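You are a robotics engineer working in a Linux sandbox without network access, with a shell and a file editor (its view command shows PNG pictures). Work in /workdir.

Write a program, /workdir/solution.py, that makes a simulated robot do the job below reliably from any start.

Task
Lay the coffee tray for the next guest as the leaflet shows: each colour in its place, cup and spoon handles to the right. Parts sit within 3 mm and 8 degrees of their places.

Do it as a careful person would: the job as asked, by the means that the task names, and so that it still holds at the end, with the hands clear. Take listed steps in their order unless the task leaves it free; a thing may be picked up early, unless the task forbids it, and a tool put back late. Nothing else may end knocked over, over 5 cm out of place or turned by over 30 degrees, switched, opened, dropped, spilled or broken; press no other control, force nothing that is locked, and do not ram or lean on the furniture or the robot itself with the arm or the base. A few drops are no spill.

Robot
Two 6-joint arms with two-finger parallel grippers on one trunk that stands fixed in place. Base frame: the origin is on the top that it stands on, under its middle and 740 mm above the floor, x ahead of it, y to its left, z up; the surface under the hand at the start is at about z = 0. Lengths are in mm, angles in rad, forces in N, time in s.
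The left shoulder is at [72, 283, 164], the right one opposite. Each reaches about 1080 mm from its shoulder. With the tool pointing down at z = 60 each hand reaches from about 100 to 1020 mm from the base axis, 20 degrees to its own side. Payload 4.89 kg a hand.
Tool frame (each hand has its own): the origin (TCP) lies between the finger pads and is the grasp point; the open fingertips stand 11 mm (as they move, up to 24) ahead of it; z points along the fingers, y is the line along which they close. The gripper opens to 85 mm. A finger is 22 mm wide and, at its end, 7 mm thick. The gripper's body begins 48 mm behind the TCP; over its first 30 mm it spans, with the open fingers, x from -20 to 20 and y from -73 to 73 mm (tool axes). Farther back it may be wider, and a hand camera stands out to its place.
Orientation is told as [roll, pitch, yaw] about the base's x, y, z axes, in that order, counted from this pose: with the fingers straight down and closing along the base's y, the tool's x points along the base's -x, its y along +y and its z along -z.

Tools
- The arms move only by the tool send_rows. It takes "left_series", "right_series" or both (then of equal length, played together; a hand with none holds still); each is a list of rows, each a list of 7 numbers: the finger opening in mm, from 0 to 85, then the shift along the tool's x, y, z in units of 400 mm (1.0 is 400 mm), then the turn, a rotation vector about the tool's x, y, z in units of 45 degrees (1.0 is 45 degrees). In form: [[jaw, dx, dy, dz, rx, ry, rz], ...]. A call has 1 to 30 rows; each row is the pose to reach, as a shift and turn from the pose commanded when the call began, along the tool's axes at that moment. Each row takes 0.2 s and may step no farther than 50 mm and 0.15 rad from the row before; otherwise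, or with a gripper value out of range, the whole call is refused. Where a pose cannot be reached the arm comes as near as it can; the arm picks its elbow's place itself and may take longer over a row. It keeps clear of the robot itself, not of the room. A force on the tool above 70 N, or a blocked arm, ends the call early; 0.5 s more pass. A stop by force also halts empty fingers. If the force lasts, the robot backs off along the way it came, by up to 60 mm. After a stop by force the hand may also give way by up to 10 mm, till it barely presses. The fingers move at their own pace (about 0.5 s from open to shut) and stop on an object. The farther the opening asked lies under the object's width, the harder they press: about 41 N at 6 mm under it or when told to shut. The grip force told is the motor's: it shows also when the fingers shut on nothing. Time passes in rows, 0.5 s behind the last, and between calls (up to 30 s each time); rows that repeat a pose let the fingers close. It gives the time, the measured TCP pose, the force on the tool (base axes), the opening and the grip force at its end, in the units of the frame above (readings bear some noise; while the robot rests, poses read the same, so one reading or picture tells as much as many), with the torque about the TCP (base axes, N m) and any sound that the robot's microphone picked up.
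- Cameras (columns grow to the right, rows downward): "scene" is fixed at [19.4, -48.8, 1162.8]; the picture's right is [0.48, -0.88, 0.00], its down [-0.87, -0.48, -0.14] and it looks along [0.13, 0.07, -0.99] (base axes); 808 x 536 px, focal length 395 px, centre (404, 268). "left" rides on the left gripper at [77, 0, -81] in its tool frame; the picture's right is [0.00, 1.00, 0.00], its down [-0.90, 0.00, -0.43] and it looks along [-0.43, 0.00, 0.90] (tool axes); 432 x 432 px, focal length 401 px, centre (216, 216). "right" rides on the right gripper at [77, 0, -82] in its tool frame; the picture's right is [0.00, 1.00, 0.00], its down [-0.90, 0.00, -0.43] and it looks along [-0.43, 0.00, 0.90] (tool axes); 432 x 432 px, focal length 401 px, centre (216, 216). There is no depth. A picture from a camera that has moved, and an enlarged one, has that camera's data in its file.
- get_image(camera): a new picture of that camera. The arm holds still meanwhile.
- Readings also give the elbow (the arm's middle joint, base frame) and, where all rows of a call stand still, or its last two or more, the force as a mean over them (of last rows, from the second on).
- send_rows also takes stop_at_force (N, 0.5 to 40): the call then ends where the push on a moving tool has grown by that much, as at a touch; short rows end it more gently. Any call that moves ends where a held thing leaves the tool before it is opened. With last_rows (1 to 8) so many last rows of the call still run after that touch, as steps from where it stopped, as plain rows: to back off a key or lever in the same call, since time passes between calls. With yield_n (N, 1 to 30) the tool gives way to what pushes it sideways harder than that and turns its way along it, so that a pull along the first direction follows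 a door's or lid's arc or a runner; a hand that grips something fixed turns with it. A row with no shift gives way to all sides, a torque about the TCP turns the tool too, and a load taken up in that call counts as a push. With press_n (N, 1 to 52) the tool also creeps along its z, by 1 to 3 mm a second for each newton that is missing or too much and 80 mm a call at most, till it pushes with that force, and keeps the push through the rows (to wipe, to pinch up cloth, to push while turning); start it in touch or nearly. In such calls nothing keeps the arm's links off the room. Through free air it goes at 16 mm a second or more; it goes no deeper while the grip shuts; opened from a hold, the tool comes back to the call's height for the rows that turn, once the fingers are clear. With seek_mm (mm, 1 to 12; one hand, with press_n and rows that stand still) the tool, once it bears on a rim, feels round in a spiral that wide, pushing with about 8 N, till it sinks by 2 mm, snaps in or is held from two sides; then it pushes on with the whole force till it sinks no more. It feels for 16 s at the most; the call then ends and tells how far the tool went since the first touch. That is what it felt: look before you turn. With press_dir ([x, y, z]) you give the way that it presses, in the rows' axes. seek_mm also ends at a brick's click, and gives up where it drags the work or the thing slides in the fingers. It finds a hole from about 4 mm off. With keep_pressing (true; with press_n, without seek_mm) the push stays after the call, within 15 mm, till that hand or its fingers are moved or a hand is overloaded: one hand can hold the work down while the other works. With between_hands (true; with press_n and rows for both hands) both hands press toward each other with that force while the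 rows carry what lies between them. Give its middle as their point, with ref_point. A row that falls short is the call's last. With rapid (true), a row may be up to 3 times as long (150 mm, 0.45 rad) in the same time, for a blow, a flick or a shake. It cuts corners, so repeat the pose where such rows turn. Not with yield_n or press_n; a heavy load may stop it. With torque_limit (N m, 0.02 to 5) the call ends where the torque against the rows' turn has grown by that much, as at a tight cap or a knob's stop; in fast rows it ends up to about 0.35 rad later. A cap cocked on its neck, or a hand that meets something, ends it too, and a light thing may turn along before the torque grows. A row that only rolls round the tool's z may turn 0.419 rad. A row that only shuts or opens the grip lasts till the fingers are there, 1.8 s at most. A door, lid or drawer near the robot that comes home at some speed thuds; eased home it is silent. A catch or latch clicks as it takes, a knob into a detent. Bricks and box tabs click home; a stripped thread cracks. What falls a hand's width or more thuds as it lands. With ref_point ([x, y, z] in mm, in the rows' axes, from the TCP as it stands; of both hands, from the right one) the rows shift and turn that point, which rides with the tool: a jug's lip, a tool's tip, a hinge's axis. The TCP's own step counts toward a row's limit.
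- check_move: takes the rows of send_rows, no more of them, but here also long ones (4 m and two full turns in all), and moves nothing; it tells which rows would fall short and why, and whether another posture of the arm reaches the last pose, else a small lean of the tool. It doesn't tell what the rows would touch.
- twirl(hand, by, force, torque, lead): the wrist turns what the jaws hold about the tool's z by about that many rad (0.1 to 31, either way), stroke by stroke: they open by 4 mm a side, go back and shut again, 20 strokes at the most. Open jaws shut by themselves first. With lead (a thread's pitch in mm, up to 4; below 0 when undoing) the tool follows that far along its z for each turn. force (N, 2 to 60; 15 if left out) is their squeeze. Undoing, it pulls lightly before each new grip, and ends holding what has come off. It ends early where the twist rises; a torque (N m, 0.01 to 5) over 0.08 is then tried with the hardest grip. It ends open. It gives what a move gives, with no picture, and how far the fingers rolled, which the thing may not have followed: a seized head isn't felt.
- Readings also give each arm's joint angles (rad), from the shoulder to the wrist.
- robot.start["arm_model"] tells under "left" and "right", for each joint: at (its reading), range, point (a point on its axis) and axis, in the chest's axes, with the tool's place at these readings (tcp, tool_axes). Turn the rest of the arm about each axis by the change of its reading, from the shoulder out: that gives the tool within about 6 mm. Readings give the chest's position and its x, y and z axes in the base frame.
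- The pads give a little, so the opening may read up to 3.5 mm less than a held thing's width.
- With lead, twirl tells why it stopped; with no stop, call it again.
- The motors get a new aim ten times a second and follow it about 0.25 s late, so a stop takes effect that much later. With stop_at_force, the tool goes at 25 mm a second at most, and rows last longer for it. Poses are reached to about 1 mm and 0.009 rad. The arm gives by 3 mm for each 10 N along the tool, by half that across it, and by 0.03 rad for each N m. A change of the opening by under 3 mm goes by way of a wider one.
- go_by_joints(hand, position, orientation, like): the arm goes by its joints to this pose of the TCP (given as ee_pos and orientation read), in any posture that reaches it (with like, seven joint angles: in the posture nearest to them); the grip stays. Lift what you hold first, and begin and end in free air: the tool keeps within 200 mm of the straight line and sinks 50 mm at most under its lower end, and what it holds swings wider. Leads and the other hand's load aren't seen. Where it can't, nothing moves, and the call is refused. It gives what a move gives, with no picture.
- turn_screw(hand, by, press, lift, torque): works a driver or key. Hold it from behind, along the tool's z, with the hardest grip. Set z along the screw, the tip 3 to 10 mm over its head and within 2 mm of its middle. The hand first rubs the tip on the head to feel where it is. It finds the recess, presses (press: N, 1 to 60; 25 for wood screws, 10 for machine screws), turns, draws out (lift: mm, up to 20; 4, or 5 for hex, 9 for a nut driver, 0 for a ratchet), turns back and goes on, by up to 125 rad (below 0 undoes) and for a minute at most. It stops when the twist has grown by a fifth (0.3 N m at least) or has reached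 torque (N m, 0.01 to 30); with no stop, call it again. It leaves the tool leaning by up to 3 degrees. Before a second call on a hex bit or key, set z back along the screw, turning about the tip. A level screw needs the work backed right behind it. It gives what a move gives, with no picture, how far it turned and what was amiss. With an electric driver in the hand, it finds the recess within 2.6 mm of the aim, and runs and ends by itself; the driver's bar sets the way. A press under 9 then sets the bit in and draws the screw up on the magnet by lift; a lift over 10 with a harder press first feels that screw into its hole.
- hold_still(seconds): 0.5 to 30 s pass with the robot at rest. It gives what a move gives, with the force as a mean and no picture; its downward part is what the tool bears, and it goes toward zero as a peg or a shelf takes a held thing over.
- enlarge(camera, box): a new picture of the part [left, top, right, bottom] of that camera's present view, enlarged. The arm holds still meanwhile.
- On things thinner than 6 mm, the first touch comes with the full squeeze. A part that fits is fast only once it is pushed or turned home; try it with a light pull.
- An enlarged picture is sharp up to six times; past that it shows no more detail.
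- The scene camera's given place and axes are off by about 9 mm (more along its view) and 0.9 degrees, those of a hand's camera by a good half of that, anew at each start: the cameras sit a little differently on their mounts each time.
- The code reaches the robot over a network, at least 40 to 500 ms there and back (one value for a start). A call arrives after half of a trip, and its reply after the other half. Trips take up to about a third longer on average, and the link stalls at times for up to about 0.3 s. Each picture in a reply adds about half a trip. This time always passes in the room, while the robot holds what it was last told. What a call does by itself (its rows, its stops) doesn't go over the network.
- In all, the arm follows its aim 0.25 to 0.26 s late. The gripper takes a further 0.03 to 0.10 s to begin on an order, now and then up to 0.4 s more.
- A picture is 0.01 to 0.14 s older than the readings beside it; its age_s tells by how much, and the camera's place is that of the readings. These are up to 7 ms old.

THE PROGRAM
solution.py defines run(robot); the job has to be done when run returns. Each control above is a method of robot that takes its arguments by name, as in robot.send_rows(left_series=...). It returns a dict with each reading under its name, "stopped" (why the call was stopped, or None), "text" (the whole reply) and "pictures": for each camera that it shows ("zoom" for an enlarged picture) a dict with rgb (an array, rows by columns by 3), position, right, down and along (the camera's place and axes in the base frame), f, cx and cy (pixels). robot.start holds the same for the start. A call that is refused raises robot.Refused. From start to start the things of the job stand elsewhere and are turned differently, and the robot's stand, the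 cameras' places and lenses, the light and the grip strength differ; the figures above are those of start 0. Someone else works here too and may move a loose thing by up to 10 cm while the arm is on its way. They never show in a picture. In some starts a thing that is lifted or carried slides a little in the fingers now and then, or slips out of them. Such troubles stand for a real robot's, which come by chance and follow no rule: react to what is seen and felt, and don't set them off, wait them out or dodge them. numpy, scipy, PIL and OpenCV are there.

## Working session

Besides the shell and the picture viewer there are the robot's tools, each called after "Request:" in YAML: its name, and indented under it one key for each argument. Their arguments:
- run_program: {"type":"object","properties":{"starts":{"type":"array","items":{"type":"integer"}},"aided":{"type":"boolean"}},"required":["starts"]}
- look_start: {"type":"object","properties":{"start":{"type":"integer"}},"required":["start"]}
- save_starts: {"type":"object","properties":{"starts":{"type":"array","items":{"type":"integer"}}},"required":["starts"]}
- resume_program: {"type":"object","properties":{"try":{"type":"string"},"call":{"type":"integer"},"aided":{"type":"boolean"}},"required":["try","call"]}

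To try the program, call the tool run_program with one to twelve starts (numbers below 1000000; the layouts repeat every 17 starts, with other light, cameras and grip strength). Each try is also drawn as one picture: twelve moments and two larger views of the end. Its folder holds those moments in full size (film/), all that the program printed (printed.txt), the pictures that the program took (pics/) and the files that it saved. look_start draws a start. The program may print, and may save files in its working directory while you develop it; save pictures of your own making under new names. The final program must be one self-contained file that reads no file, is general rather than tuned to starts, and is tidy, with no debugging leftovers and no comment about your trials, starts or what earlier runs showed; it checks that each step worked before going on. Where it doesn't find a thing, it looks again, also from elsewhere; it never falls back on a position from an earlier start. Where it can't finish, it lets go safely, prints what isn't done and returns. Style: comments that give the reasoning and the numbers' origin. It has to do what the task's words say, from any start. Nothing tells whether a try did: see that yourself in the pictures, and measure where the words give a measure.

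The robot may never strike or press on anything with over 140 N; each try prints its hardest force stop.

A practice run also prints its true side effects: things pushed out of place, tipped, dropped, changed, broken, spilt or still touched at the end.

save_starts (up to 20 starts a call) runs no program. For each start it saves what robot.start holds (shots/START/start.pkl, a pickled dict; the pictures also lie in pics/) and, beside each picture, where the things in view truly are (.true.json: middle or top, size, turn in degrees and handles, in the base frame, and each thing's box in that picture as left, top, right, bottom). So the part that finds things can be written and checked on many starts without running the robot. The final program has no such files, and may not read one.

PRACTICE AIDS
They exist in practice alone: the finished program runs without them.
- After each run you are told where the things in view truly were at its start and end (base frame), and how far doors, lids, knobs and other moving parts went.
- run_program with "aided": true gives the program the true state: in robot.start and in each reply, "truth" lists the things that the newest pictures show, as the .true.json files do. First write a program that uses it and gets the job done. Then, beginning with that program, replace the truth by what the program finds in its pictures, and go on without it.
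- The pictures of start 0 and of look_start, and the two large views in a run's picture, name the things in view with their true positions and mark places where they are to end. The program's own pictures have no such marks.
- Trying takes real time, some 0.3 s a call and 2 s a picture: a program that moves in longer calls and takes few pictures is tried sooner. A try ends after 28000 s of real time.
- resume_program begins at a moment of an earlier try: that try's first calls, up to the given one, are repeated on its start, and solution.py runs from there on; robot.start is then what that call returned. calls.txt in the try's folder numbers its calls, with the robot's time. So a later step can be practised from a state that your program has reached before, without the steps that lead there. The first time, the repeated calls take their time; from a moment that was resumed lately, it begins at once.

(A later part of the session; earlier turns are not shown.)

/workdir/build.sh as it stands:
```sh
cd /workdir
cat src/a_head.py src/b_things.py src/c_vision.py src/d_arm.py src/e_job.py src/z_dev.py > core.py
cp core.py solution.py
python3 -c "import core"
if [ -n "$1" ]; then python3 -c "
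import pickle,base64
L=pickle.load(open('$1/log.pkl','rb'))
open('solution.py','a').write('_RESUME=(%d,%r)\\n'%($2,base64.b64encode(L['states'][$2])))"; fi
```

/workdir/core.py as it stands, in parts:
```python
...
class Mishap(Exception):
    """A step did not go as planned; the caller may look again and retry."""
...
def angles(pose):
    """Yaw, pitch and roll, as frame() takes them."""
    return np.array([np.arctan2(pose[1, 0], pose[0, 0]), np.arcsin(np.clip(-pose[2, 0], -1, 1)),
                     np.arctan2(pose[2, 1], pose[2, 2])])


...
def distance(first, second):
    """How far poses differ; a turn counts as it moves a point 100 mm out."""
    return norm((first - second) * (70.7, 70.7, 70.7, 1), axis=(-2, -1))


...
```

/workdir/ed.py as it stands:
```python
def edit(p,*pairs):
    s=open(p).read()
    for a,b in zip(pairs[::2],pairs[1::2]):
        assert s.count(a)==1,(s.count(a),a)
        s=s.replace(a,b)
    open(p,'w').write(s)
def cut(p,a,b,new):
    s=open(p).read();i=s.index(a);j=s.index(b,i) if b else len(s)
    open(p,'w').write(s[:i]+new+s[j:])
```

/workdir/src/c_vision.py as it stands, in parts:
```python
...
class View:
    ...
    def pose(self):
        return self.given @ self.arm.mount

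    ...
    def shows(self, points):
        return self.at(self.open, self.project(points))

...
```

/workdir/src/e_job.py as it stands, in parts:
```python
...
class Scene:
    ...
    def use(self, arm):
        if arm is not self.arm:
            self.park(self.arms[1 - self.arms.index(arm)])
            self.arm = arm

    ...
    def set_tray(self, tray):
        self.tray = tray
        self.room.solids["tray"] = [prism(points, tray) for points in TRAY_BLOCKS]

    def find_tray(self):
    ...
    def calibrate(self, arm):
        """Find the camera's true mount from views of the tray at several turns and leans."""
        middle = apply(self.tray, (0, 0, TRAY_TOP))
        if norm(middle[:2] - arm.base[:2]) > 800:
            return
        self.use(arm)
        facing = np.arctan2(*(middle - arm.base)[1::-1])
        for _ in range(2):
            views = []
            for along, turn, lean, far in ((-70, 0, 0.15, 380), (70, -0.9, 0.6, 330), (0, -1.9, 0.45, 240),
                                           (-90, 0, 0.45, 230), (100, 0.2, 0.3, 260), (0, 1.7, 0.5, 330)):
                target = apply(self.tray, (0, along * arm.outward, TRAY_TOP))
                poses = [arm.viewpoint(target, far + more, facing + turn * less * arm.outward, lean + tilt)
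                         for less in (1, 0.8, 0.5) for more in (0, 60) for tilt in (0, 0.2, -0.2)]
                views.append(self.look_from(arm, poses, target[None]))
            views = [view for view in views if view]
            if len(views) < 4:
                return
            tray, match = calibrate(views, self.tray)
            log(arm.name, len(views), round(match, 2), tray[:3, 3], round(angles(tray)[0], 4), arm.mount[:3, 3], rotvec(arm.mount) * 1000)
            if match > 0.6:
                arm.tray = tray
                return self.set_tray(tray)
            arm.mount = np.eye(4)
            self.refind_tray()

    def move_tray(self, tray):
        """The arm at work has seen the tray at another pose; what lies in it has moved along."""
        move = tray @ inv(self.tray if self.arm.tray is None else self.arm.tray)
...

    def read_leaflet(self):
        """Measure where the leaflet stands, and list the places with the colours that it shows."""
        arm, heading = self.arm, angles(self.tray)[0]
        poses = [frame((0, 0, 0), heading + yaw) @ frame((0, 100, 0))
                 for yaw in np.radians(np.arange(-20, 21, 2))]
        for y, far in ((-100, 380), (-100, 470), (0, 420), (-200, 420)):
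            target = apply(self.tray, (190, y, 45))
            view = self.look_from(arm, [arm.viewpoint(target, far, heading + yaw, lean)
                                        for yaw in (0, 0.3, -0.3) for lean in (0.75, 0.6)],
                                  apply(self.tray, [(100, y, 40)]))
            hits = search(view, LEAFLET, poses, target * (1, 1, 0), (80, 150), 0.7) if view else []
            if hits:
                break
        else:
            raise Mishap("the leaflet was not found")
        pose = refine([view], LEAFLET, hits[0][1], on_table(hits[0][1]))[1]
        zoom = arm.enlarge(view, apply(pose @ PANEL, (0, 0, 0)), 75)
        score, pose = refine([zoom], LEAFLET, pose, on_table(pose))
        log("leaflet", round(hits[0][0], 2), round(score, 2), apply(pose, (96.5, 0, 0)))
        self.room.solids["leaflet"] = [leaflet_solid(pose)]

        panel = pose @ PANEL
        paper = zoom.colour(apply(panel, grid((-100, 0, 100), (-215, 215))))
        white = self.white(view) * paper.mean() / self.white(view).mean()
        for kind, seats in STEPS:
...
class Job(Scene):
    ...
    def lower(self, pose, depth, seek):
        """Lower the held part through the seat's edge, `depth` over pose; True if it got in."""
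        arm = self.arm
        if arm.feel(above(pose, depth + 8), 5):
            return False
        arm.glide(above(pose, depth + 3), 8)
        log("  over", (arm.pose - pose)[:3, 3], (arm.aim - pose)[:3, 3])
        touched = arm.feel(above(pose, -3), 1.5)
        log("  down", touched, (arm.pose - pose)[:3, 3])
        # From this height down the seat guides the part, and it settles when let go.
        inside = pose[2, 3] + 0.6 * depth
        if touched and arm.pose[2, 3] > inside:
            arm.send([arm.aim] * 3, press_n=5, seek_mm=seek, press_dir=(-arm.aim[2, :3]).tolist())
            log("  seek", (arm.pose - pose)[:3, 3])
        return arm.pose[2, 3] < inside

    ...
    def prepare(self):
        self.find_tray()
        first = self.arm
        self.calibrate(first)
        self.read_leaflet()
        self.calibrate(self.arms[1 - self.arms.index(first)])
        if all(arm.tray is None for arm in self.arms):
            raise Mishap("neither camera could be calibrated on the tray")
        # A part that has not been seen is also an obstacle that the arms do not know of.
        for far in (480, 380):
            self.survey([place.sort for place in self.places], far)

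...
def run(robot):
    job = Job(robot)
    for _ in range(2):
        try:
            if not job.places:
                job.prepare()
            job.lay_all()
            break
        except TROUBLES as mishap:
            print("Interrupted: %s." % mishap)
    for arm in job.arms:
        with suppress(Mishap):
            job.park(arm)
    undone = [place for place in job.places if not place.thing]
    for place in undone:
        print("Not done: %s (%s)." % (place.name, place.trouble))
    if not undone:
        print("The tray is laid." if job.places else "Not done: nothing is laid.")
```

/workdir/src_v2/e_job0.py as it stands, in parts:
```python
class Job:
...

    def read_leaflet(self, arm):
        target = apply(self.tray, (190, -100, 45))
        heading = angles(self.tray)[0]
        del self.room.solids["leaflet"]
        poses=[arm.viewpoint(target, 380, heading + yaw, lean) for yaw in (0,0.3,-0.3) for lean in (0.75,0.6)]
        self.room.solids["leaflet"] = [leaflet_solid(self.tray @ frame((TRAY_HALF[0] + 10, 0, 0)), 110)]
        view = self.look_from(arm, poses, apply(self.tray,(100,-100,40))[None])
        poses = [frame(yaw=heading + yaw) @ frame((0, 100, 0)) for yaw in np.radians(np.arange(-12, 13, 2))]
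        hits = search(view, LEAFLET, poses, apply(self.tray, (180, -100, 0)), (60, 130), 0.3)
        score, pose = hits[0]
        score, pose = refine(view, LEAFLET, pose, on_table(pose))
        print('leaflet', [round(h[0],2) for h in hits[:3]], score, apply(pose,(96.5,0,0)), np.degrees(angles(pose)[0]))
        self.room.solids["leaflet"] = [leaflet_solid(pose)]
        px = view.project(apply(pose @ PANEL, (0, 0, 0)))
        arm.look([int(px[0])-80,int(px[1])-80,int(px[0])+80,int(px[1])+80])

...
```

View /workdir/v/m.png

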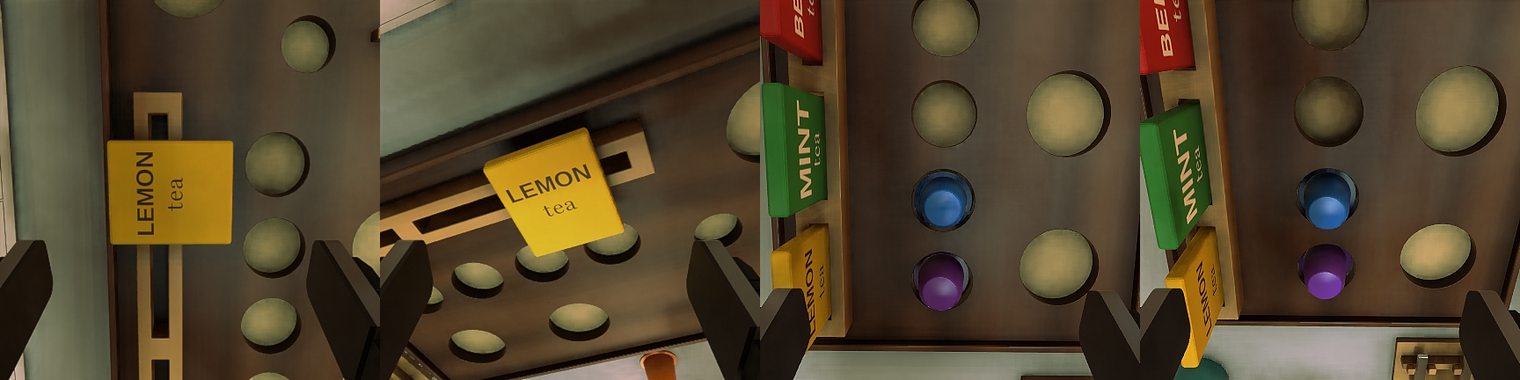

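```bash
cd /workdir && cat > x10.py <<'EOF'
from ed import *
edit('src/e_job.py',
'''        inside = pose[2, 3] + 0.6 * depth
''','''        inside = pose[2, 3] + max(0.6 * depth, depth - 5)
''',
'''            if match > 0.6:
                arm.tray = tray
                return self.set_tray(tray)
''','''            if match > 0.6:
                # Each arm keeps its own measure of the tray, unless the tray has moved since.
                for each in self.arms:
                    if each is arm or each.tray is not None and distance(each.tray, tray) > 4:
                        each.tray = tray
                self.set_tray(tray)
                return
''',
'''    def read_leaflet(self):
        """Measure where the leaflet stands, and list the places with the colours that it shows."""
        arm, heading = self.arm, angles(self.tray)[0]
''','''    def read_leaflet(self, arm):
        """Measure where the leaflet stands, and list the places with the colours that it shows."""
        self.use(arm)
        heading = angles(self.tray)[0]
''',
'''        else:
            raise Mishap("the leaflet was not found")
''','''        else:
            return
''',
'''        self.find_tray()
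        first = self.arm
        self.calibrate(first)
        self.read_leaflet()
        self.calibrate(self.arms[1 - self.arms.index(first)])
        if all(arm.tray is None for arm in self.arms):
            raise Mishap("neither camera could be calibrated on the tray")
''','''        """Find out all that is not known yet."""
        if self.tray is None:
            self.find_tray()
        for arm in sorted(self.arms, key=lambda arm: arm is not self.arm):
            if arm.tray is None:
                self.calibrate(arm)
            if arm.tray is not None and not self.places:
                self.read_leaflet(arm)
        if all(arm.tray is None for arm in self.arms):
            raise Mishap("neither camera could be calibrated on the tray")
        if not self.places:
            raise Mishap("the leaflet was not found")
''',
'''            if not job.places:
                job.prepare()
''','''            job.prepare()
''')
EOF
python3 x10.py && sh build.sh
```

```text
(no output)
```

Request:
run_program:
  starts: [113,114,115,116,117,118,119,120,121,122,128,105]

```text
start 113: the program ran to its end; ended at 737 s after 399 calls; force stops 0; side effects: none; picture: runs/026_start113/film.png
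truly, at the start (base frame, mm): tea packet middle [378.0, -290.0, 38.0], turned -90.0 degrees; tea packet middle [423.0, -290.0, 38.0], turned -90.0 degrees; tea packet middle [333.0, -290.0, 38.0], turned -90.0 degrees; coffee capsule middle [267.0, -428.0, 15.0], turned -60.0 degrees; coffee capsule middle [491.0, -406.0, 15.0], turned 118.0 degrees; coffee capsule middle [121.0, -94.0, 15.0], turned -90.0 degrees; coffee capsule middle [122.0, -253.0, 15.0], turned -98.0 degrees; milk pot middle [493.0, -256.0, 14.0], turned 41.0 degrees; milk pot middle [182.0, -129.0, 14.0], turned -102.0 degrees; sugar pot middle [524.0, 331.0, 22.0], turned -140.0 degrees; sugar pot lid middle [542.0, 446.0, 14.0], turned 19.0 degrees; espresso cup middle [372.0, 315.0, 28.0], turned -104.0 degrees; espresso cup middle [435.0, 454.0, 28.0], turned 145.0 degrees; espresso spoon middle [257.0, 313.0, 15.0], turned -90.0 degrees; espresso spoon middle [293.0, 313.0, 15.0], turned -90.0 degrees; leaflet middle [601.0, 43.0, 133.0], turned -93.0 degrees
truly, at the end (base frame, mm): tea packet middle [437.0, 169.0, 52.0], turned -90.0 degrees; tea packet middle [437.0, 98.0, 52.0], turned -90.0 degrees; tea packet middle [436.0, 26.0, 52.0], turned -90.0 degrees; coffee capsule middle [367.0, 181.0, 24.0], turned -12.0 degrees; coffee capsule middle [367.0, 129.0, 24.0], turned 177.0 degrees; coffee capsule middle [368.0, 78.0, 24.0], turned -106.0 degrees; coffee capsule middle [367.0, 26.0, 24.0], turned -65.0 degrees; milk pot middle [351.0, -98.0, 23.0], turned 86.0 degrees; milk pot middle [351.0, -44.0, 23.0], turned -118.0 degrees; sugar pot middle [420.0, -82.0, 31.0], turned 172.0 degrees; sugar pot lid middle [421.0, -81.0, 60.0], turned -43.0 degrees; espresso cup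 middle [294.0, 161.0, 37.0], turned -90.0 degrees; espresso cup middle [293.0, 67.0, 37.0], turned -90.0 degrees; espresso spoon middle [302.0, -64.0, 28.0], turned -90.0 degrees; espresso spoon middle [270.0, -64.0, 28.0], turned -90.0 degrees
The tray is laid.
real 1322 cpu 152 views 82

start 114: the program did not end by itself; ended at 89 s after 49 calls; force stops 0; side effects: none; picture: runs/026_start114/film.png
truly, at the start (base frame, mm): tea packet middle [378.0, -390.0, 38.0], turned -90.0 degrees; tea packet middle [423.0, -390.0, 38.0], turned -90.0 degrees; tea packet middle [333.0, -390.0, 38.0], turned -90.0 degrees; coffee capsule middle [521.0, -407.0, 15.0], turned -95.0 degrees; coffee capsule middle [178.0, -529.0, 15.0], turned -148.0 degrees; coffee capsule middle [512.0, -470.0, 15.0], turned 101.0 degrees; milk pot middle [130.0, -42.0, 14.0], turned 11.0 degrees; milk pot middle [304.0, -499.0, 14.0], turned -115.0 degrees; sugar pot middle [153.0, 253.0, 22.0], turned -47.0 degrees; sugar pot lid middle [551.0, 261.0, 14.0], turned -136.0 degrees; espresso cup middle [437.0, 197.0, 28.0], turned -67.0 degrees; espresso cup middle [234.0, 367.0, 28.0], turned 148.0 degrees; espresso spoon middle [257.0, 213.0, 15.0], turned -90.0 degrees; espresso spoon middle [293.0, 213.0, 15.0], turned -90.0 degrees; leaflet middle [614.0, -126.0, 133.0], turned -90.0 degrees; coffee tray middle [356.0, -60.0, 19.0], turned -90.0 degrees
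truly, at the end (base frame, mm): tea packet middle [423.0, -390.0, 38.0], turned -90.0 degrees; coffee capsule middle [521.0, -407.0, 15.0], turned -95.0 degrees; coffee capsule middle [178.0, -529.0, 15.0], turned -148.0 degrees; coffee capsule middle [512.0, -470.0, 15.0], turned 101.0 degrees; milk pot middle [130.0, -42.0, 14.0], turned 11.0 degrees; sugar pot middle [153.0, 253.0, 22.0], turned -47.0 degrees; espresso cup middle [437.0, 197.0, 28.0], turned -67.0 degrees; espresso cup middle [234.0, 367.0, 28.0], turned 148.0 degrees; espresso spoon middle [257.0, 213.0, 15.0], turned -90.0 degrees; espresso spoon middle [293.0, 213.0, 15.0], turned -90.0 degrees; coffee tray middle [356.0, -60.0, 19.0], turned -90.0 degrees; leaflet middle [614.0, -126.0, 133.0], turned -90.0 degrees

start 115: the program ran to its end; ended at 774 s after 393 calls; force stops 0; side effects: none; picture: runs/026_start115/film.png
truly, at the start (base frame, mm): tea packet middle [378.0, -390.0, 38.0], turned -90.0 degrees; tea packet middle [423.0, -390.0, 38.0], turned -90.0 degrees; tea packet middle [333.0, -390.0, 38.0], turned -90.0 degrees; coffee capsule middle [393.0, -481.0, 15.0], turned 84.0 degrees; coffee capsule middle [444.0, -311.0, 15.0], turned -68.0 degrees; coffee capsule middle [561.0, -449.0, 15.0], turned -166.0 degrees; milk pot middle [538.0, -369.0, 14.0], turned -71.0 degrees; sugar pot middle [88.0, 101.0, 22.0], turned -49.0 degrees; sugar pot lid middle [489.0, 270.0, 14.0], turned 37.0 degrees; espresso cup middle [391.0, 210.0, 28.0], turned -76.0 degrees; espresso cup middle [298.0, 384.0, 28.0], turned -177.0 degrees; espresso spoon middle [257.0, 213.0, 15.0], turned -90.0 degrees; espresso spoon middle [293.0, 213.0, 15.0], turned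 -90.0 degrees; leaflet middle [621.0, -75.0, 133.0], turned -91.0 degrees; coffee tray middle [356.0, -60.0, 19.0], turned -90.0 degrees; pink t-shirt middle [324.0, -972.0, 2.0]
truly, at the end (base frame, mm): tea packet middle [438.0, 68.0, 52.0], turned -90.0 degrees; tea packet middle [438.0, -4.0, 52.0], turned -90.0 degrees; tea packet middle [438.0, -75.0, 52.0], turned -90.0 degrees; coffee capsule middle [369.0, 80.0, 24.0], turned 160.0 degrees; coffee capsule middle [368.0, 28.0, 24.0], turned -23.0 degrees; coffee capsule middle [369.0, -23.0, 24.0], turned -121.0 degrees; coffee capsule middle [368.0, -76.0, 24.0], turned -124.0 degrees; milk pot middle [353.0, -200.0, 23.0], turned -26.0 degrees; milk pot middle [354.0, -144.0, 23.0], turned -100.0 degrees; sugar pot middle [422.0, -185.0, 31.0], turned -19.0 degrees; sugar pot lid middle [423.0, -186.0, 60.0], turned -8.0 degrees; espresso cup middle [294.0, -36.0, 37.0], turned -90.0 degrees; espresso cup middle [295.0, 59.0, 37.0], turned -90.0 degrees; espresso spoon middle [304.0, -167.0, 28.0], turned -90.0 degrees; espresso spoon middle [272.0, -167.0, 28.0], turned -90.0 degrees
The tray is laid.
real 1292 cpu 160 views 81

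start 116: the program did not end by itself; ended at 118 s after 49 calls; force stops 0; side effects: none; picture: runs/026_start116/film.png
truly, at the start (base frame, mm): tea packet middle [378.0, -290.0, 38.0], turned -90.0 degrees; tea packet middle [423.0, -290.0, 38.0], turned -90.0 degrees; coffee capsule middle [163.0, -47.0, 15.0], turned 77.0 degrees; coffee capsule middle [190.0, -119.0, 15.0], turned 30.0 degrees; coffee capsule middle [451.0, -200.0, 15.0], turned 106.0 degrees; milk pot middle [93.0, -90.0, 14.0], turned -4.0 degrees; milk pot middle [177.0, -200.0, 14.0], turned 133.0 degrees; sugar pot middle [434.0, 308.0, 22.0], turned -91.0 degrees; sugar pot lid middle [579.0, 321.0, 14.0], turned -95.0 degrees; espresso cup middle [361.0, 303.0, 28.0], turned -94.0 degrees; espresso cup middle [545.0, 461.0, 28.0], turned 144.0 degrees; espresso spoon middle [257.0, 313.0, 15.0], turned -90.0 degrees; espresso spoon middle [293.0, 313.0, 15.0], turned -90.0 degrees; leaflet middle [594.0, 42.0, 133.0], turned -91.0 degrees; coffee tray middle [356.0, 40.0, 19.0], turned -90.0 degrees; lamp shade middle [438.0, 625.0, 54.0], turned -90.0 degrees
truly, at the end (base frame, mm): tea packet middle [378.0, -290.0, 38.0], turned -90.0 degrees; tea packet middle [423.0, -290.0, 38.0], turned -90.0 degrees; tea packet middle [333.0, -290.0, 38.0], turned -90.0 degrees; coffee capsule middle [163.0, -47.0, 15.0], turned 77.0 degrees; coffee capsule middle [190.0, -119.0, 15.0], turned 30.0 degrees; coffee capsule middle [451.0, -200.0, 15.0], turned 106.0 degrees; coffee capsule middle [41.0, -265.0, 15.0], turned 77.0 degrees; milk pot middle [93.0, -90.0, 14.0], turned -4.0 degrees; milk pot middle [177.0, -200.0, 14.0], turned 133.0 degrees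; sugar pot middle [434.0, 308.0, 22.0], turned -91.0 degrees; espresso cup middle [361.0, 303.0, 28.0], turned -94.0 degrees; espresso spoon middle [257.0, 313.0, 15.0], turned -90.0 degrees; espresso spoon middle [293.0, 313.0, 15.0], turned -90.0 degrees; coffee tray middle [356.0, 40.0, 19.0], turned -90.0 degrees; leaflet middle [594.0, 42.0, 133.0], turned -91.0 degrees

start 117: the program did not end by itself; ended at 45 s after 25 calls; force stops 0; side effects: none; picture: runs/026_start117/film.png
truly, at the start (base frame, mm): tea packet middle [278.0, -290.0, 38.0], turned -90.0 degrees; tea packet middle [323.0, -290.0, 38.0], turned -90.0 degrees; tea packet middle [233.0, -290.0, 38.0], turned -90.0 degrees; coffee capsule middle [462.0, -252.0, 15.0], turned 56.0 degrees; coffee capsule middle [161.0, -261.0, 15.0], turned -18.0 degrees; coffee capsule middle [377.0, -425.0, 15.0], turned -29.0 degrees; coffee capsule middle [401.0, -320.0, 15.0], turned -90.0 degrees; milk pot middle [71.0, -210.0, 14.0], turned -125.0 degrees; sugar pot middle [445.0, 381.0, 22.0], turned 163.0 degrees; espresso cup middle [311.0, 304.0, 28.0], turned -114.0 degrees; espresso cup middle [203.0, 438.0, 28.0], turned 61.0 degrees; espresso spoon middle [157.0, 313.0, 15.0], turned -90.0 degrees; espresso spoon middle [193.0, 313.0, 15.0], turned -90.0 degrees; leaflet middle [508.0, 26.0, 133.0], turned -92.0 degrees; coffee tray middle [256.0, 40.0, 19.0], turned -90.0 degrees
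truly, at the end (base frame, mm): tea packet middle [278.0, -290.0, 38.0], turned -90.0 degrees; tea packet middle [323.0, -290.0, 38.0], turned -90.0 degrees; tea packet middle [233.0, -290.0, 38.0], turned -90.0 degrees; coffee capsule middle [462.0, -252.0, 15.0], turned 56.0 degrees; coffee capsule middle [161.0, -261.0, 15.0], turned -18.0 degrees; coffee capsule middle [377.0, -425.0, 15.0], turned -29.0 degrees; coffee capsule middle [401.0, -320.0, 15.0], turned -90.0 degrees; milk pot middle [71.0, -210.0, 14.0], turned -125.0 degrees; milk pot middle [86.0, -283.0, 14.0], turned -34.0 degrees; sugar pot middle [445.0, 381.0, 22.0], turned 163.0 degrees; sugar pot lid middle [42.0, 283.0, 14.0], turned 87.0 degrees; espresso cup middle [311.0, 304.0, 28.0], turned -114.0 degrees; espresso cup middle [203.0, 438.0, 28.0], turned 61.0 degrees; espresso spoon middle [157.0, 313.0, 15.0], turned -90.0 degrees; espresso spoon middle [193.0, 313.0, 15.0], turned -90.0 degrees; coffee tray middle [256.0, 40.0, 19.0], turned -90.0 degrees

start 118: the program did not end by itself; ended at 112 s after 49 calls; force stops 0; side effects: none; picture: runs/026_start118/film.png
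truly, at the start (base frame, mm): tea packet middle [378.0, -340.0, 38.0], turned -90.0 degrees; tea packet middle [423.0, -340.0, 38.0], turned -90.0 degrees; tea packet middle [333.0, -340.0, 38.0], turned -90.0 degrees; coffee capsule middle [528.0, -348.0, 15.0], turned 94.0 degrees; coffee capsule middle [244.0, -258.0, 15.0], turned 38.0 degrees; coffee capsule middle [99.0, -40.0, 15.0], turned -7.0 degrees; milk pot middle [236.0, -429.0, 14.0], turned 97.0 degrees; milk pot middle [391.0, -471.0, 14.0], turned -93.0 degrees; sugar pot middle [161.0, 155.0, 22.0], turned 85.0 degrees; sugar pot lid middle [528.0, 342.0, 14.0], turned -156.0 degrees; espresso cup middle [394.0, 253.0, 28.0], turned 86.0 degrees; espresso cup middle [392.0, 376.0, 28.0], turned -56.0 degrees; espresso spoon middle [257.0, 263.0, 15.0], turned -90.0 degrees; espresso spoon middle [293.0, 263.0, 15.0], turned -90.0 degrees; leaflet middle [592.0, 26.0, 133.0], turned -92.0 degrees; coffee tray middle [356.0, -10.0, 19.0], turned -90.0 degrees
truly, at the end (base frame, mm): tea packet middle [378.0, -340.0, 38.0], turned -90.0 degrees; tea packet middle [423.0, -340.0, 38.0], turned -90.0 degrees; tea packet middle [333.0, -340.0, 38.0], turned -90.0 degrees; coffee capsule middle [528.0, -348.0, 15.0], turned 94.0 degrees; coffee capsule middle [115.0, -250.0, 15.0], turned 127.0 degrees; coffee capsule middle [244.0, -258.0, 15.0], turned 38.0 degrees; coffee capsule middle [99.0, -40.0, 15.0], turned -7.0 degrees; milk pot middle [236.0, -429.0, 14.0], turned 97.0 degrees; sugar pot middle [161.0, 155.0, 22.0], turned 85.0 degrees; sugar pot lid middle [528.0, 342.0, 14.0], turned -156.0 degrees; espresso cup middle [394.0, 253.0, 28.0], turned 86.0 degrees; espresso cup middle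 [392.0, 376.0, 28.0], turned -56.0 degrees; espresso spoon middle [257.0, 263.0, 15.0], turned -90.0 degrees; espresso spoon middle [293.0, 263.0, 15.0], turned -90.0 degrees; coffee tray middle [356.0, -10.0, 19.0], turned -90.0 degrees; leaflet middle [592.0, 26.0, 133.0], turned -92.0 degrees

start 119: the program ran to its end; ended at 828 s after 402 calls; force stops 0; side effects: none; picture: runs/026_start119/film.png
truly, at the start (base frame, mm): tea packet middle [328.0, -240.0, 38.0], turned -90.0 degrees; tea packet middle [373.0, -240.0, 38.0], turned -90.0 degrees; tea packet middle [283.0, -240.0, 38.0], turned -90.0 degrees; coffee capsule middle [3.0, -271.0, 15.0], turned -12.0 degrees; coffee capsule middle [427.0, -285.0, 15.0], turned -105.0 degrees; coffee capsule middle [194.0, -186.0, 15.0], turned 5.0 degrees; coffee capsule middle [389.0, -139.0, 15.0], turned -18.0 degrees; milk pot middle [170.0, -253.0, 14.0], turned -43.0 degrees; milk pot middle [316.0, -344.0, 14.0], turned -136.0 degrees; sugar pot middle [3.0, 207.0, 22.0], turned -48.0 degrees; sugar pot lid middle [453.0, 467.0, 14.0], turned -20.0 degrees; espresso cup middle [400.0, 358.0, 28.0], turned -53.0 degrees; espresso cup middle [343.0, 495.0, 28.0], turned 109.0 degrees; leaflet middle [584.0, 119.0, 133.0], turned -90.0 degrees; coffee tray middle [306.0, 90.0, 19.0], turned -90.0 degrees; lamp shade middle [388.0, 675.0, 54.0], turned -90.0 degrees
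truly, at the end (base frame, mm): tea packet middle [388.0, 147.0, 52.0], turned -90.0 degrees; tea packet middle [388.0, 74.0, 52.0], turned -90.0 degrees; coffee capsule middle [318.0, 177.0, 24.0], turned -61.0 degrees; coffee capsule middle [319.0, 126.0, 24.0], turned 6.0 degrees; coffee capsule middle [318.0, 74.0, 24.0], turned -3.0 degrees; milk pot middle [302.0, 5.0, 23.0], turned 17.0 degrees; milk pot middle [304.0, -50.0, 23.0], turned -104.0 degrees; sugar pot middle [372.0, -34.0, 31.0], turned -4.0 degrees; sugar pot lid middle [371.0, -34.0, 60.0], turned -80.0 degrees; espresso cup middle [244.0, 114.0, 37.0], turned -90.0 degrees; espresso cup middle [245.0, 209.0, 37.0], turned -90.0 degrees; espresso spoon middle [254.0, -16.0, 28.0], turned -90.0 degrees; espresso spoon middle [222.0, -17.0, 28.0], turned -90.0 degrees
The tray is laid.
real 1445 cpu 171 views 80

start 120: the program did not end by itself; ended at 102 s after 49 calls; force stops 0; side effects: none; picture: runs/026_start120/film.png
truly, at the start (base frame, mm): tea packet middle [328.0, -340.0, 38.0], turned -90.0 degrees; tea packet middle [373.0, -340.0, 38.0], turned -90.0 degrees; tea packet middle [283.0, -340.0, 38.0], turned -90.0 degrees; coffee capsule middle [347.0, -257.0, 15.0], turned -38.0 degrees; coffee capsule middle [465.0, -417.0, 15.0], turned 7.0 degrees; coffee capsule middle [417.0, -299.0, 15.0], turned -156.0 degrees; coffee capsule middle [219.0, -371.0, 15.0], turned -98.0 degrees; milk pot middle [209.0, -257.0, 14.0], turned -86.0 degrees; sugar pot middle [279.0, 373.0, 22.0], turned 167.0 degrees; espresso cup middle [343.0, 260.0, 28.0], turned 77.0 degrees; espresso cup middle [473.0, 261.0, 28.0], turned -30.0 degrees; espresso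 spoon middle [207.0, 263.0, 15.0], turned -90.0 degrees; espresso spoon middle [243.0, 263.0, 15.0], turned -90.0 degrees; leaflet middle [573.0, -24.0, 133.0], turned -88.0 degrees; coffee tray middle [306.0, -10.0, 19.0], turned -90.0 degrees
truly, at the end (base frame, mm): tea packet middle [373.0, -340.0, 38.0], turned -90.0 degrees; coffee capsule middle [465.0, -417.0, 15.0], turned 7.0 degrees; coffee capsule middle [417.0, -299.0, 15.0], turned -156.0 degrees; sugar pot middle [279.0, 373.0, 22.0], turned 167.0 degrees; espresso cup middle [343.0, 260.0, 28.0], turned 77.0 degrees; espresso cup middle [473.0, 261.0, 28.0], turned -30.0 degrees; espresso spoon middle [207.0, 263.0, 15.0], turned -90.0 degrees; espresso spoon middle [243.0, 263.0, 15.0], turned -90.0 degrees; coffee tray middle [306.0, -10.0, 19.0], turned -90.0 degrees; leaflet middle [573.0, -24.0, 133.0], turned -88.0 degrees

start 121: the program ran to its end; ended at 960 s after 427 calls; force stops 0; side effects: none; picture: runs/026_start121/film.png
truly, at the start (base frame, mm): tea packet middle [378.0, -290.0, 38.0], turned -90.0 degrees; tea packet middle [423.0, -290.0, 38.0], turned -90.0 degrees; tea packet middle [333.0, -290.0, 38.0], turned -90.0 degrees; coffee capsule middle [419.0, -428.0, 15.0], turned 133.0 degrees; coffee capsule middle [92.0, -209.0, 15.0], turned -143.0 degrees; coffee capsule middle [165.0, 100.0, 15.0], turned -138.0 degrees; coffee capsule middle [573.0, -304.0, 15.0], turned -171.0 degrees; milk pot middle [285.0, -364.0, 14.0], turned 129.0 degrees; milk pot middle [257.0, -230.0, 14.0], turned 4.0 degrees; sugar pot lid middle [263.0, 449.0, 14.0], turned -103.0 degrees; espresso cup middle [363.0, 282.0, 28.0], turned -86.0 degrees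; espresso cup middle [400.0, 417.0, 28.0], turned -123.0 degrees; espresso spoon middle [257.0, 313.0, 15.0], turned -90.0 degrees; espresso spoon middle [293.0, 313.0, 15.0], turned -90.0 degrees; leaflet middle [629.0, -14.0, 133.0], turned -88.0 degrees; coffee tray middle [356.0, 40.0, 19.0], turned -90.0 degrees
truly, at the end (base frame, mm): tea packet middle [437.0, 168.0, 52.0], turned -91.0 degrees; tea packet middle [437.0, 96.0, 52.0], turned -91.0 degrees; tea packet middle [436.0, 23.0, 52.0], turned -90.0 degrees; coffee capsule middle [367.0, 181.0, 24.0], turned -167.0 degrees; coffee capsule middle [366.0, 129.0, 24.0], turned -128.0 degrees; coffee capsule middle [366.0, 76.0, 24.0], turned -108.0 degrees; coffee capsule middle [365.0, 24.0, 24.0], turned -127.0 degrees; milk pot middle [351.0, -99.0, 23.0], turned 159.0 degrees; milk pot middle [351.0, -44.0, 23.0], turned 4.0 degrees; sugar pot middle [419.0, -85.0, 31.0], turned 40.0 degrees; sugar pot lid middle [419.0, -85.0, 60.0], turned -179.0 degrees; espresso cup middle [292.0, 65.0, 37.0], turned -90.0 degrees; espresso cup middle [293.0, 159.0, 37.0], turned -90.0 degrees; espresso spoon middle [268.0, -66.0, 28.0], turned -91.0 degrees; espresso spoon middle [302.0, -67.0, 28.0], turned -91.0 degrees; light bulb middle [278.0, 775.0, 36.0], turned -90.0 degrees
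The tray is laid.
real 1643 cpu 205 views 89

start 122: the program ran to its end; ended at 770 s after 397 calls; force stops 0; side effects: none; picture: runs/026_start122/film.png
truly, at the start (base frame, mm): tea packet middle [378.0, -290.0, 38.0], turned -90.0 degrees; tea packet middle [423.0, -290.0, 38.0], turned -90.0 degrees; tea packet middle [333.0, -290.0, 38.0], turned -90.0 degrees; coffee capsule middle [532.0, -224.0, 15.0], turned 125.0 degrees; coffee capsule middle [128.0, 11.0, 15.0], turned -22.0 degrees; coffee capsule middle [236.0, -226.0, 15.0], turned -161.0 degrees; coffee capsule middle [521.0, -302.0, 15.0], turned -22.0 degrees; milk pot middle [235.0, -340.0, 14.0], turned 134.0 degrees; milk pot middle [490.0, -406.0, 14.0], turned -155.0 degrees; sugar pot middle [574.0, 305.0, 22.0], turned -6.0 degrees; sugar pot lid middle [478.0, 370.0, 14.0], turned -106.0 degrees; espresso cup middle [369.0, 354.0, 28.0], turned 77.0 degrees; espresso cup middle [460.0, 469.0, 28.0], turned 129.0 degrees; espresso spoon middle [257.0, 313.0, 15.0], turned -90.0 degrees; espresso spoon middle [293.0, 313.0, 15.0], turned -90.0 degrees; leaflet middle [626.0, 42.0, 133.0], turned -90.0 degrees
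truly, at the end (base frame, mm): tea packet middle [439.0, 167.0, 52.0], turned -90.0 degrees; tea packet middle [440.0, 93.0, 52.0], turned -91.0 degrees; tea packet middle [438.0, 22.0, 52.0], turned -90.0 degrees; coffee capsule middle [370.0, 179.0, 24.0], turned 155.0 degrees; coffee capsule middle [370.0, 127.0, 24.0], turned -39.0 degrees; coffee capsule middle [370.0, 74.0, 24.0], turned -146.0 degrees; coffee capsule middle [368.0, 23.0, 24.0], turned 25.0 degrees; milk pot middle [353.0, -46.0, 23.0], turned 148.0 degrees; milk pot middle [354.0, -101.0, 23.0], turned -95.0 degrees; sugar pot middle [422.0, -87.0, 31.0], turned -7.0 degrees; sugar pot lid middle [422.0, -87.0, 60.0], turned -166.0 degrees; espresso cup middle [295.0, 158.0, 37.0], turned -91.0 degrees; espresso cup middle [295.0, 63.0, 37.0], turned -91.0 degrees; espresso spoon middle [305.0, -67.0, 28.0], turned -91.0 degrees; espresso spoon middle [271.0, -67.0, 28.0], turned -90.0 degrees; light bulb middle [278.0, 775.0, 36.0], turned -90.0 degrees
The tray is laid.
real 1341 cpu 154 views 79

start 128: the program ran to its end; ended at 732 s after 415 calls; force stops 0; side effects: none; picture: runs/026_start128/film.png
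truly, at the start (base frame, mm): tea packet middle [328.0, -840.0, 38.0], turned -90.0 degrees; tea packet middle [373.0, -840.0, 38.0], turned -90.0 degrees; tea packet middle [283.0, -840.0, 38.0], turned -90.0 degrees; coffee capsule middle [245.0, -1016.0, 15.0], turned 65.0 degrees; coffee capsule middle [322.0, -955.0, 15.0], turned -126.0 degrees; coffee capsule middle [463.0, -925.0, 15.0], turned 43.0 degrees; coffee capsule middle [466.0, -815.0, 15.0], turned -25.0 degrees; milk pot middle [59.0, -609.0, 14.0], turned 112.0 degrees; milk pot middle [59.0, -849.0, 14.0], turned 112.0 degrees; sugar pot lid middle [565.0, -170.0, 14.0], turned 20.0 degrees; espresso cup middle [330.0, -265.0, 28.0], turned -88.0 degrees; espresso spoon middle [207.0, -237.0, 15.0], turned -90.0 degrees; espresso spoon middle [243.0, -237.0, 15.0], turned -90.0 degrees; lamp shade middle [388.0, 75.0, 54.0], turned -90.0 degrees; opal tube middle [348.0, 225.0, 45.0], turned -90.0 degrees
truly, at the end (base frame, mm): tea packet middle [388.0, -380.0, 52.0], turned -90.0 degrees; tea packet middle [388.0, -452.0, 52.0], turned -90.0 degrees; tea packet middle [387.0, -525.0, 52.0], turned -90.0 degrees; coffee capsule middle [318.0, -368.0, 24.0], turned 156.0 degrees; coffee capsule middle [319.0, -419.0, 24.0], turned -111.0 degrees; coffee capsule middle [318.0, -471.0, 24.0], turned 43.0 degrees; coffee capsule middle [318.0, -524.0, 24.0], turned -24.0 degrees; milk pot middle [303.0, -593.0, 23.0], turned 173.0 degrees; milk pot middle [302.0, -648.0, 23.0], turned -114.0 degrees; sugar pot middle [372.0, -633.0, 31.0], turned -73.0 degrees; sugar pot lid middle [373.0, -633.0, 60.0], turned -40.0 degrees; espresso cup middle [244.0, -484.0, 37.0], turned -90.0 degrees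; espresso cup middle [244.0, -389.0, 37.0], turned -90.0 degrees; espresso spoon middle [253.0, -614.0, 28.0], turned -90.0 degrees; espresso spoon middle [220.0, -615.0, 28.0], turned -90.0 degrees
The tray is laid.
real 1272 cpu 160 views 88

start 105: the program ran to its end; ended at 973 s after 432 calls; force stops 0; side effects: none; picture: runs/026_start105/film.png
truly, at the start (base frame, mm): tea packet middle [378.0, -290.0, 38.0], turned -90.0 degrees; tea packet middle [423.0, -290.0, 38.0], turned -90.0 degrees; tea packet middle [333.0, -290.0, 38.0], turned -90.0 degrees; coffee capsule middle [532.0, -224.0, 15.0], turned 125.0 degrees; coffee capsule middle [128.0, 11.0, 15.0], turned -22.0 degrees; coffee capsule middle [236.0, -226.0, 15.0], turned -161.0 degrees; coffee capsule middle [521.0, -302.0, 15.0], turned -22.0 degrees; milk pot middle [235.0, -340.0, 14.0], turned 134.0 degrees; milk pot middle [490.0, -406.0, 14.0], turned -155.0 degrees; sugar pot middle [574.0, 305.0, 22.0], turned -6.0 degrees; sugar pot lid middle [478.0, 370.0, 14.0], turned -106.0 degrees; espresso cup middle [369.0, 354.0, 28.0], turned 77.0 degrees; espresso cup middle [460.0, 469.0, 28.0], turned 129.0 degrees; espresso spoon middle [257.0, 313.0, 15.0], turned -90.0 degrees; espresso spoon middle [293.0, 313.0, 15.0], turned -90.0 degrees; leaflet middle [626.0, 42.0, 133.0], turned -90.0 degrees
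truly, at the end (base frame, mm): tea packet middle [437.0, 168.0, 52.0], turned -90.0 degrees; tea packet middle [436.0, 96.0, 52.0], turned -91.0 degrees; tea packet middle [437.0, 24.0, 52.0], turned -90.0 degrees; coffee capsule middle [366.0, 179.0, 24.0], turned 155.0 degrees; coffee capsule middle [367.0, 127.0, 24.0], turned -38.0 degrees; coffee capsule middle [367.0, 76.0, 24.0], turned 165.0 degrees; coffee capsule middle [366.0, 23.0, 24.0], turned 25.0 degrees; milk pot middle [350.0, -45.0, 23.0], turned 146.0 degrees; milk pot middle [352.0, -99.0, 23.0], turned -113.0 degrees; sugar pot middle [421.0, -87.0, 31.0], turned -7.0 degrees; sugar pot lid middle [421.0, -87.0, 60.0], turned -166.0 degrees; espresso cup middle [293.0, 159.0, 37.0], turned -90.0 degrees; espresso cup middle [293.0, 63.0, 37.0], turned -90.0 degrees; espresso spoon middle [303.0, -67.0, 28.0], turned -90.0 degrees; espresso spoon middle [269.0, -67.0, 28.0], turned -90.0 degrees; light bulb middle [278.0, 775.0, 36.0], turned -90.0 degrees
The tray is laid.
real 1684 cpu 212 views 88
```

```bash
cd /workdir && ls && ls runs | tail -20 && for s in 114 116 117 118 120; do echo == $s; ls runs/026_start$s; tail -n 8 runs/026_start$s/printed.txt; done; free -g; nproc
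```

```text
a.out
b.out
ba.npy
ba.py
build.sh
ck.py
core.py
dv.py
e1.py
e2.py
e3.py
e4.py
ed.py
feat.pkl
final.py
final.sh
leaf.py
mont.py
o1.txt
o2.txt
pics
prof.py
prof2.py
runs
shots
slips.py
sm.py
solution.py
src
src_old
src_v2
start0
t1.py
t10.py
t11.py
t12.py
t13.py
t14.py
t15.py
t16.py
t17.py
t18.py
t19.py
t2.py
t20.py
t21.py
t22.py
t23.py
t24.py
t25.py
t26.py
t27.py
t28.py
t29.py
t3.py
t30.py
t31.py
t32.py
t33.py
t34.py
t4.py
t40.py
t41.py
t42.py
t43.py
t44.py
t5.out
t5.py
t50.py
t51.py
t52.py
t53.py
t54.py
t55.py
t56.py
t57.py
t58.py
t59.py
t6.py
t60.py
t7.py
t8.py
t9.py
tints.pkl
v
vis.py
x10.py
x2.py
x3.py
x4.py
x5.py
x6.py
x7.py
x8.py
x9.py
xlib.py
025_start105
025_start106
025_start107
025_start108
025_start109
025_start110
025_start111
025_start112
026_start105
026_start113
026_start114
026_start115
026_start116
026_start117
026_start118
026_start119
026_start120
026_start121
026_start122
026_start128
== 114
calls.txt
dev.txt
film
film.png
pics
printed.txt
solution.py
== 116
calls.txt
dev.txt
film
film.png
pics
printed.txt
solution.py
== 117
calls.txt
dev.txt
film
film.png
pics
printed.txt
solution.py
== 118
calls.txt
dev.txt
film
film.png
pics
printed.txt
solution.py
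== 120
calls.txt
dev.txt
film
film.png
pics
printed.txt
solution.py
               total        used        free      shared  buff/cache   available
Mem:               3           0           3           0           0           3
Swap:              0           0           0
2
```

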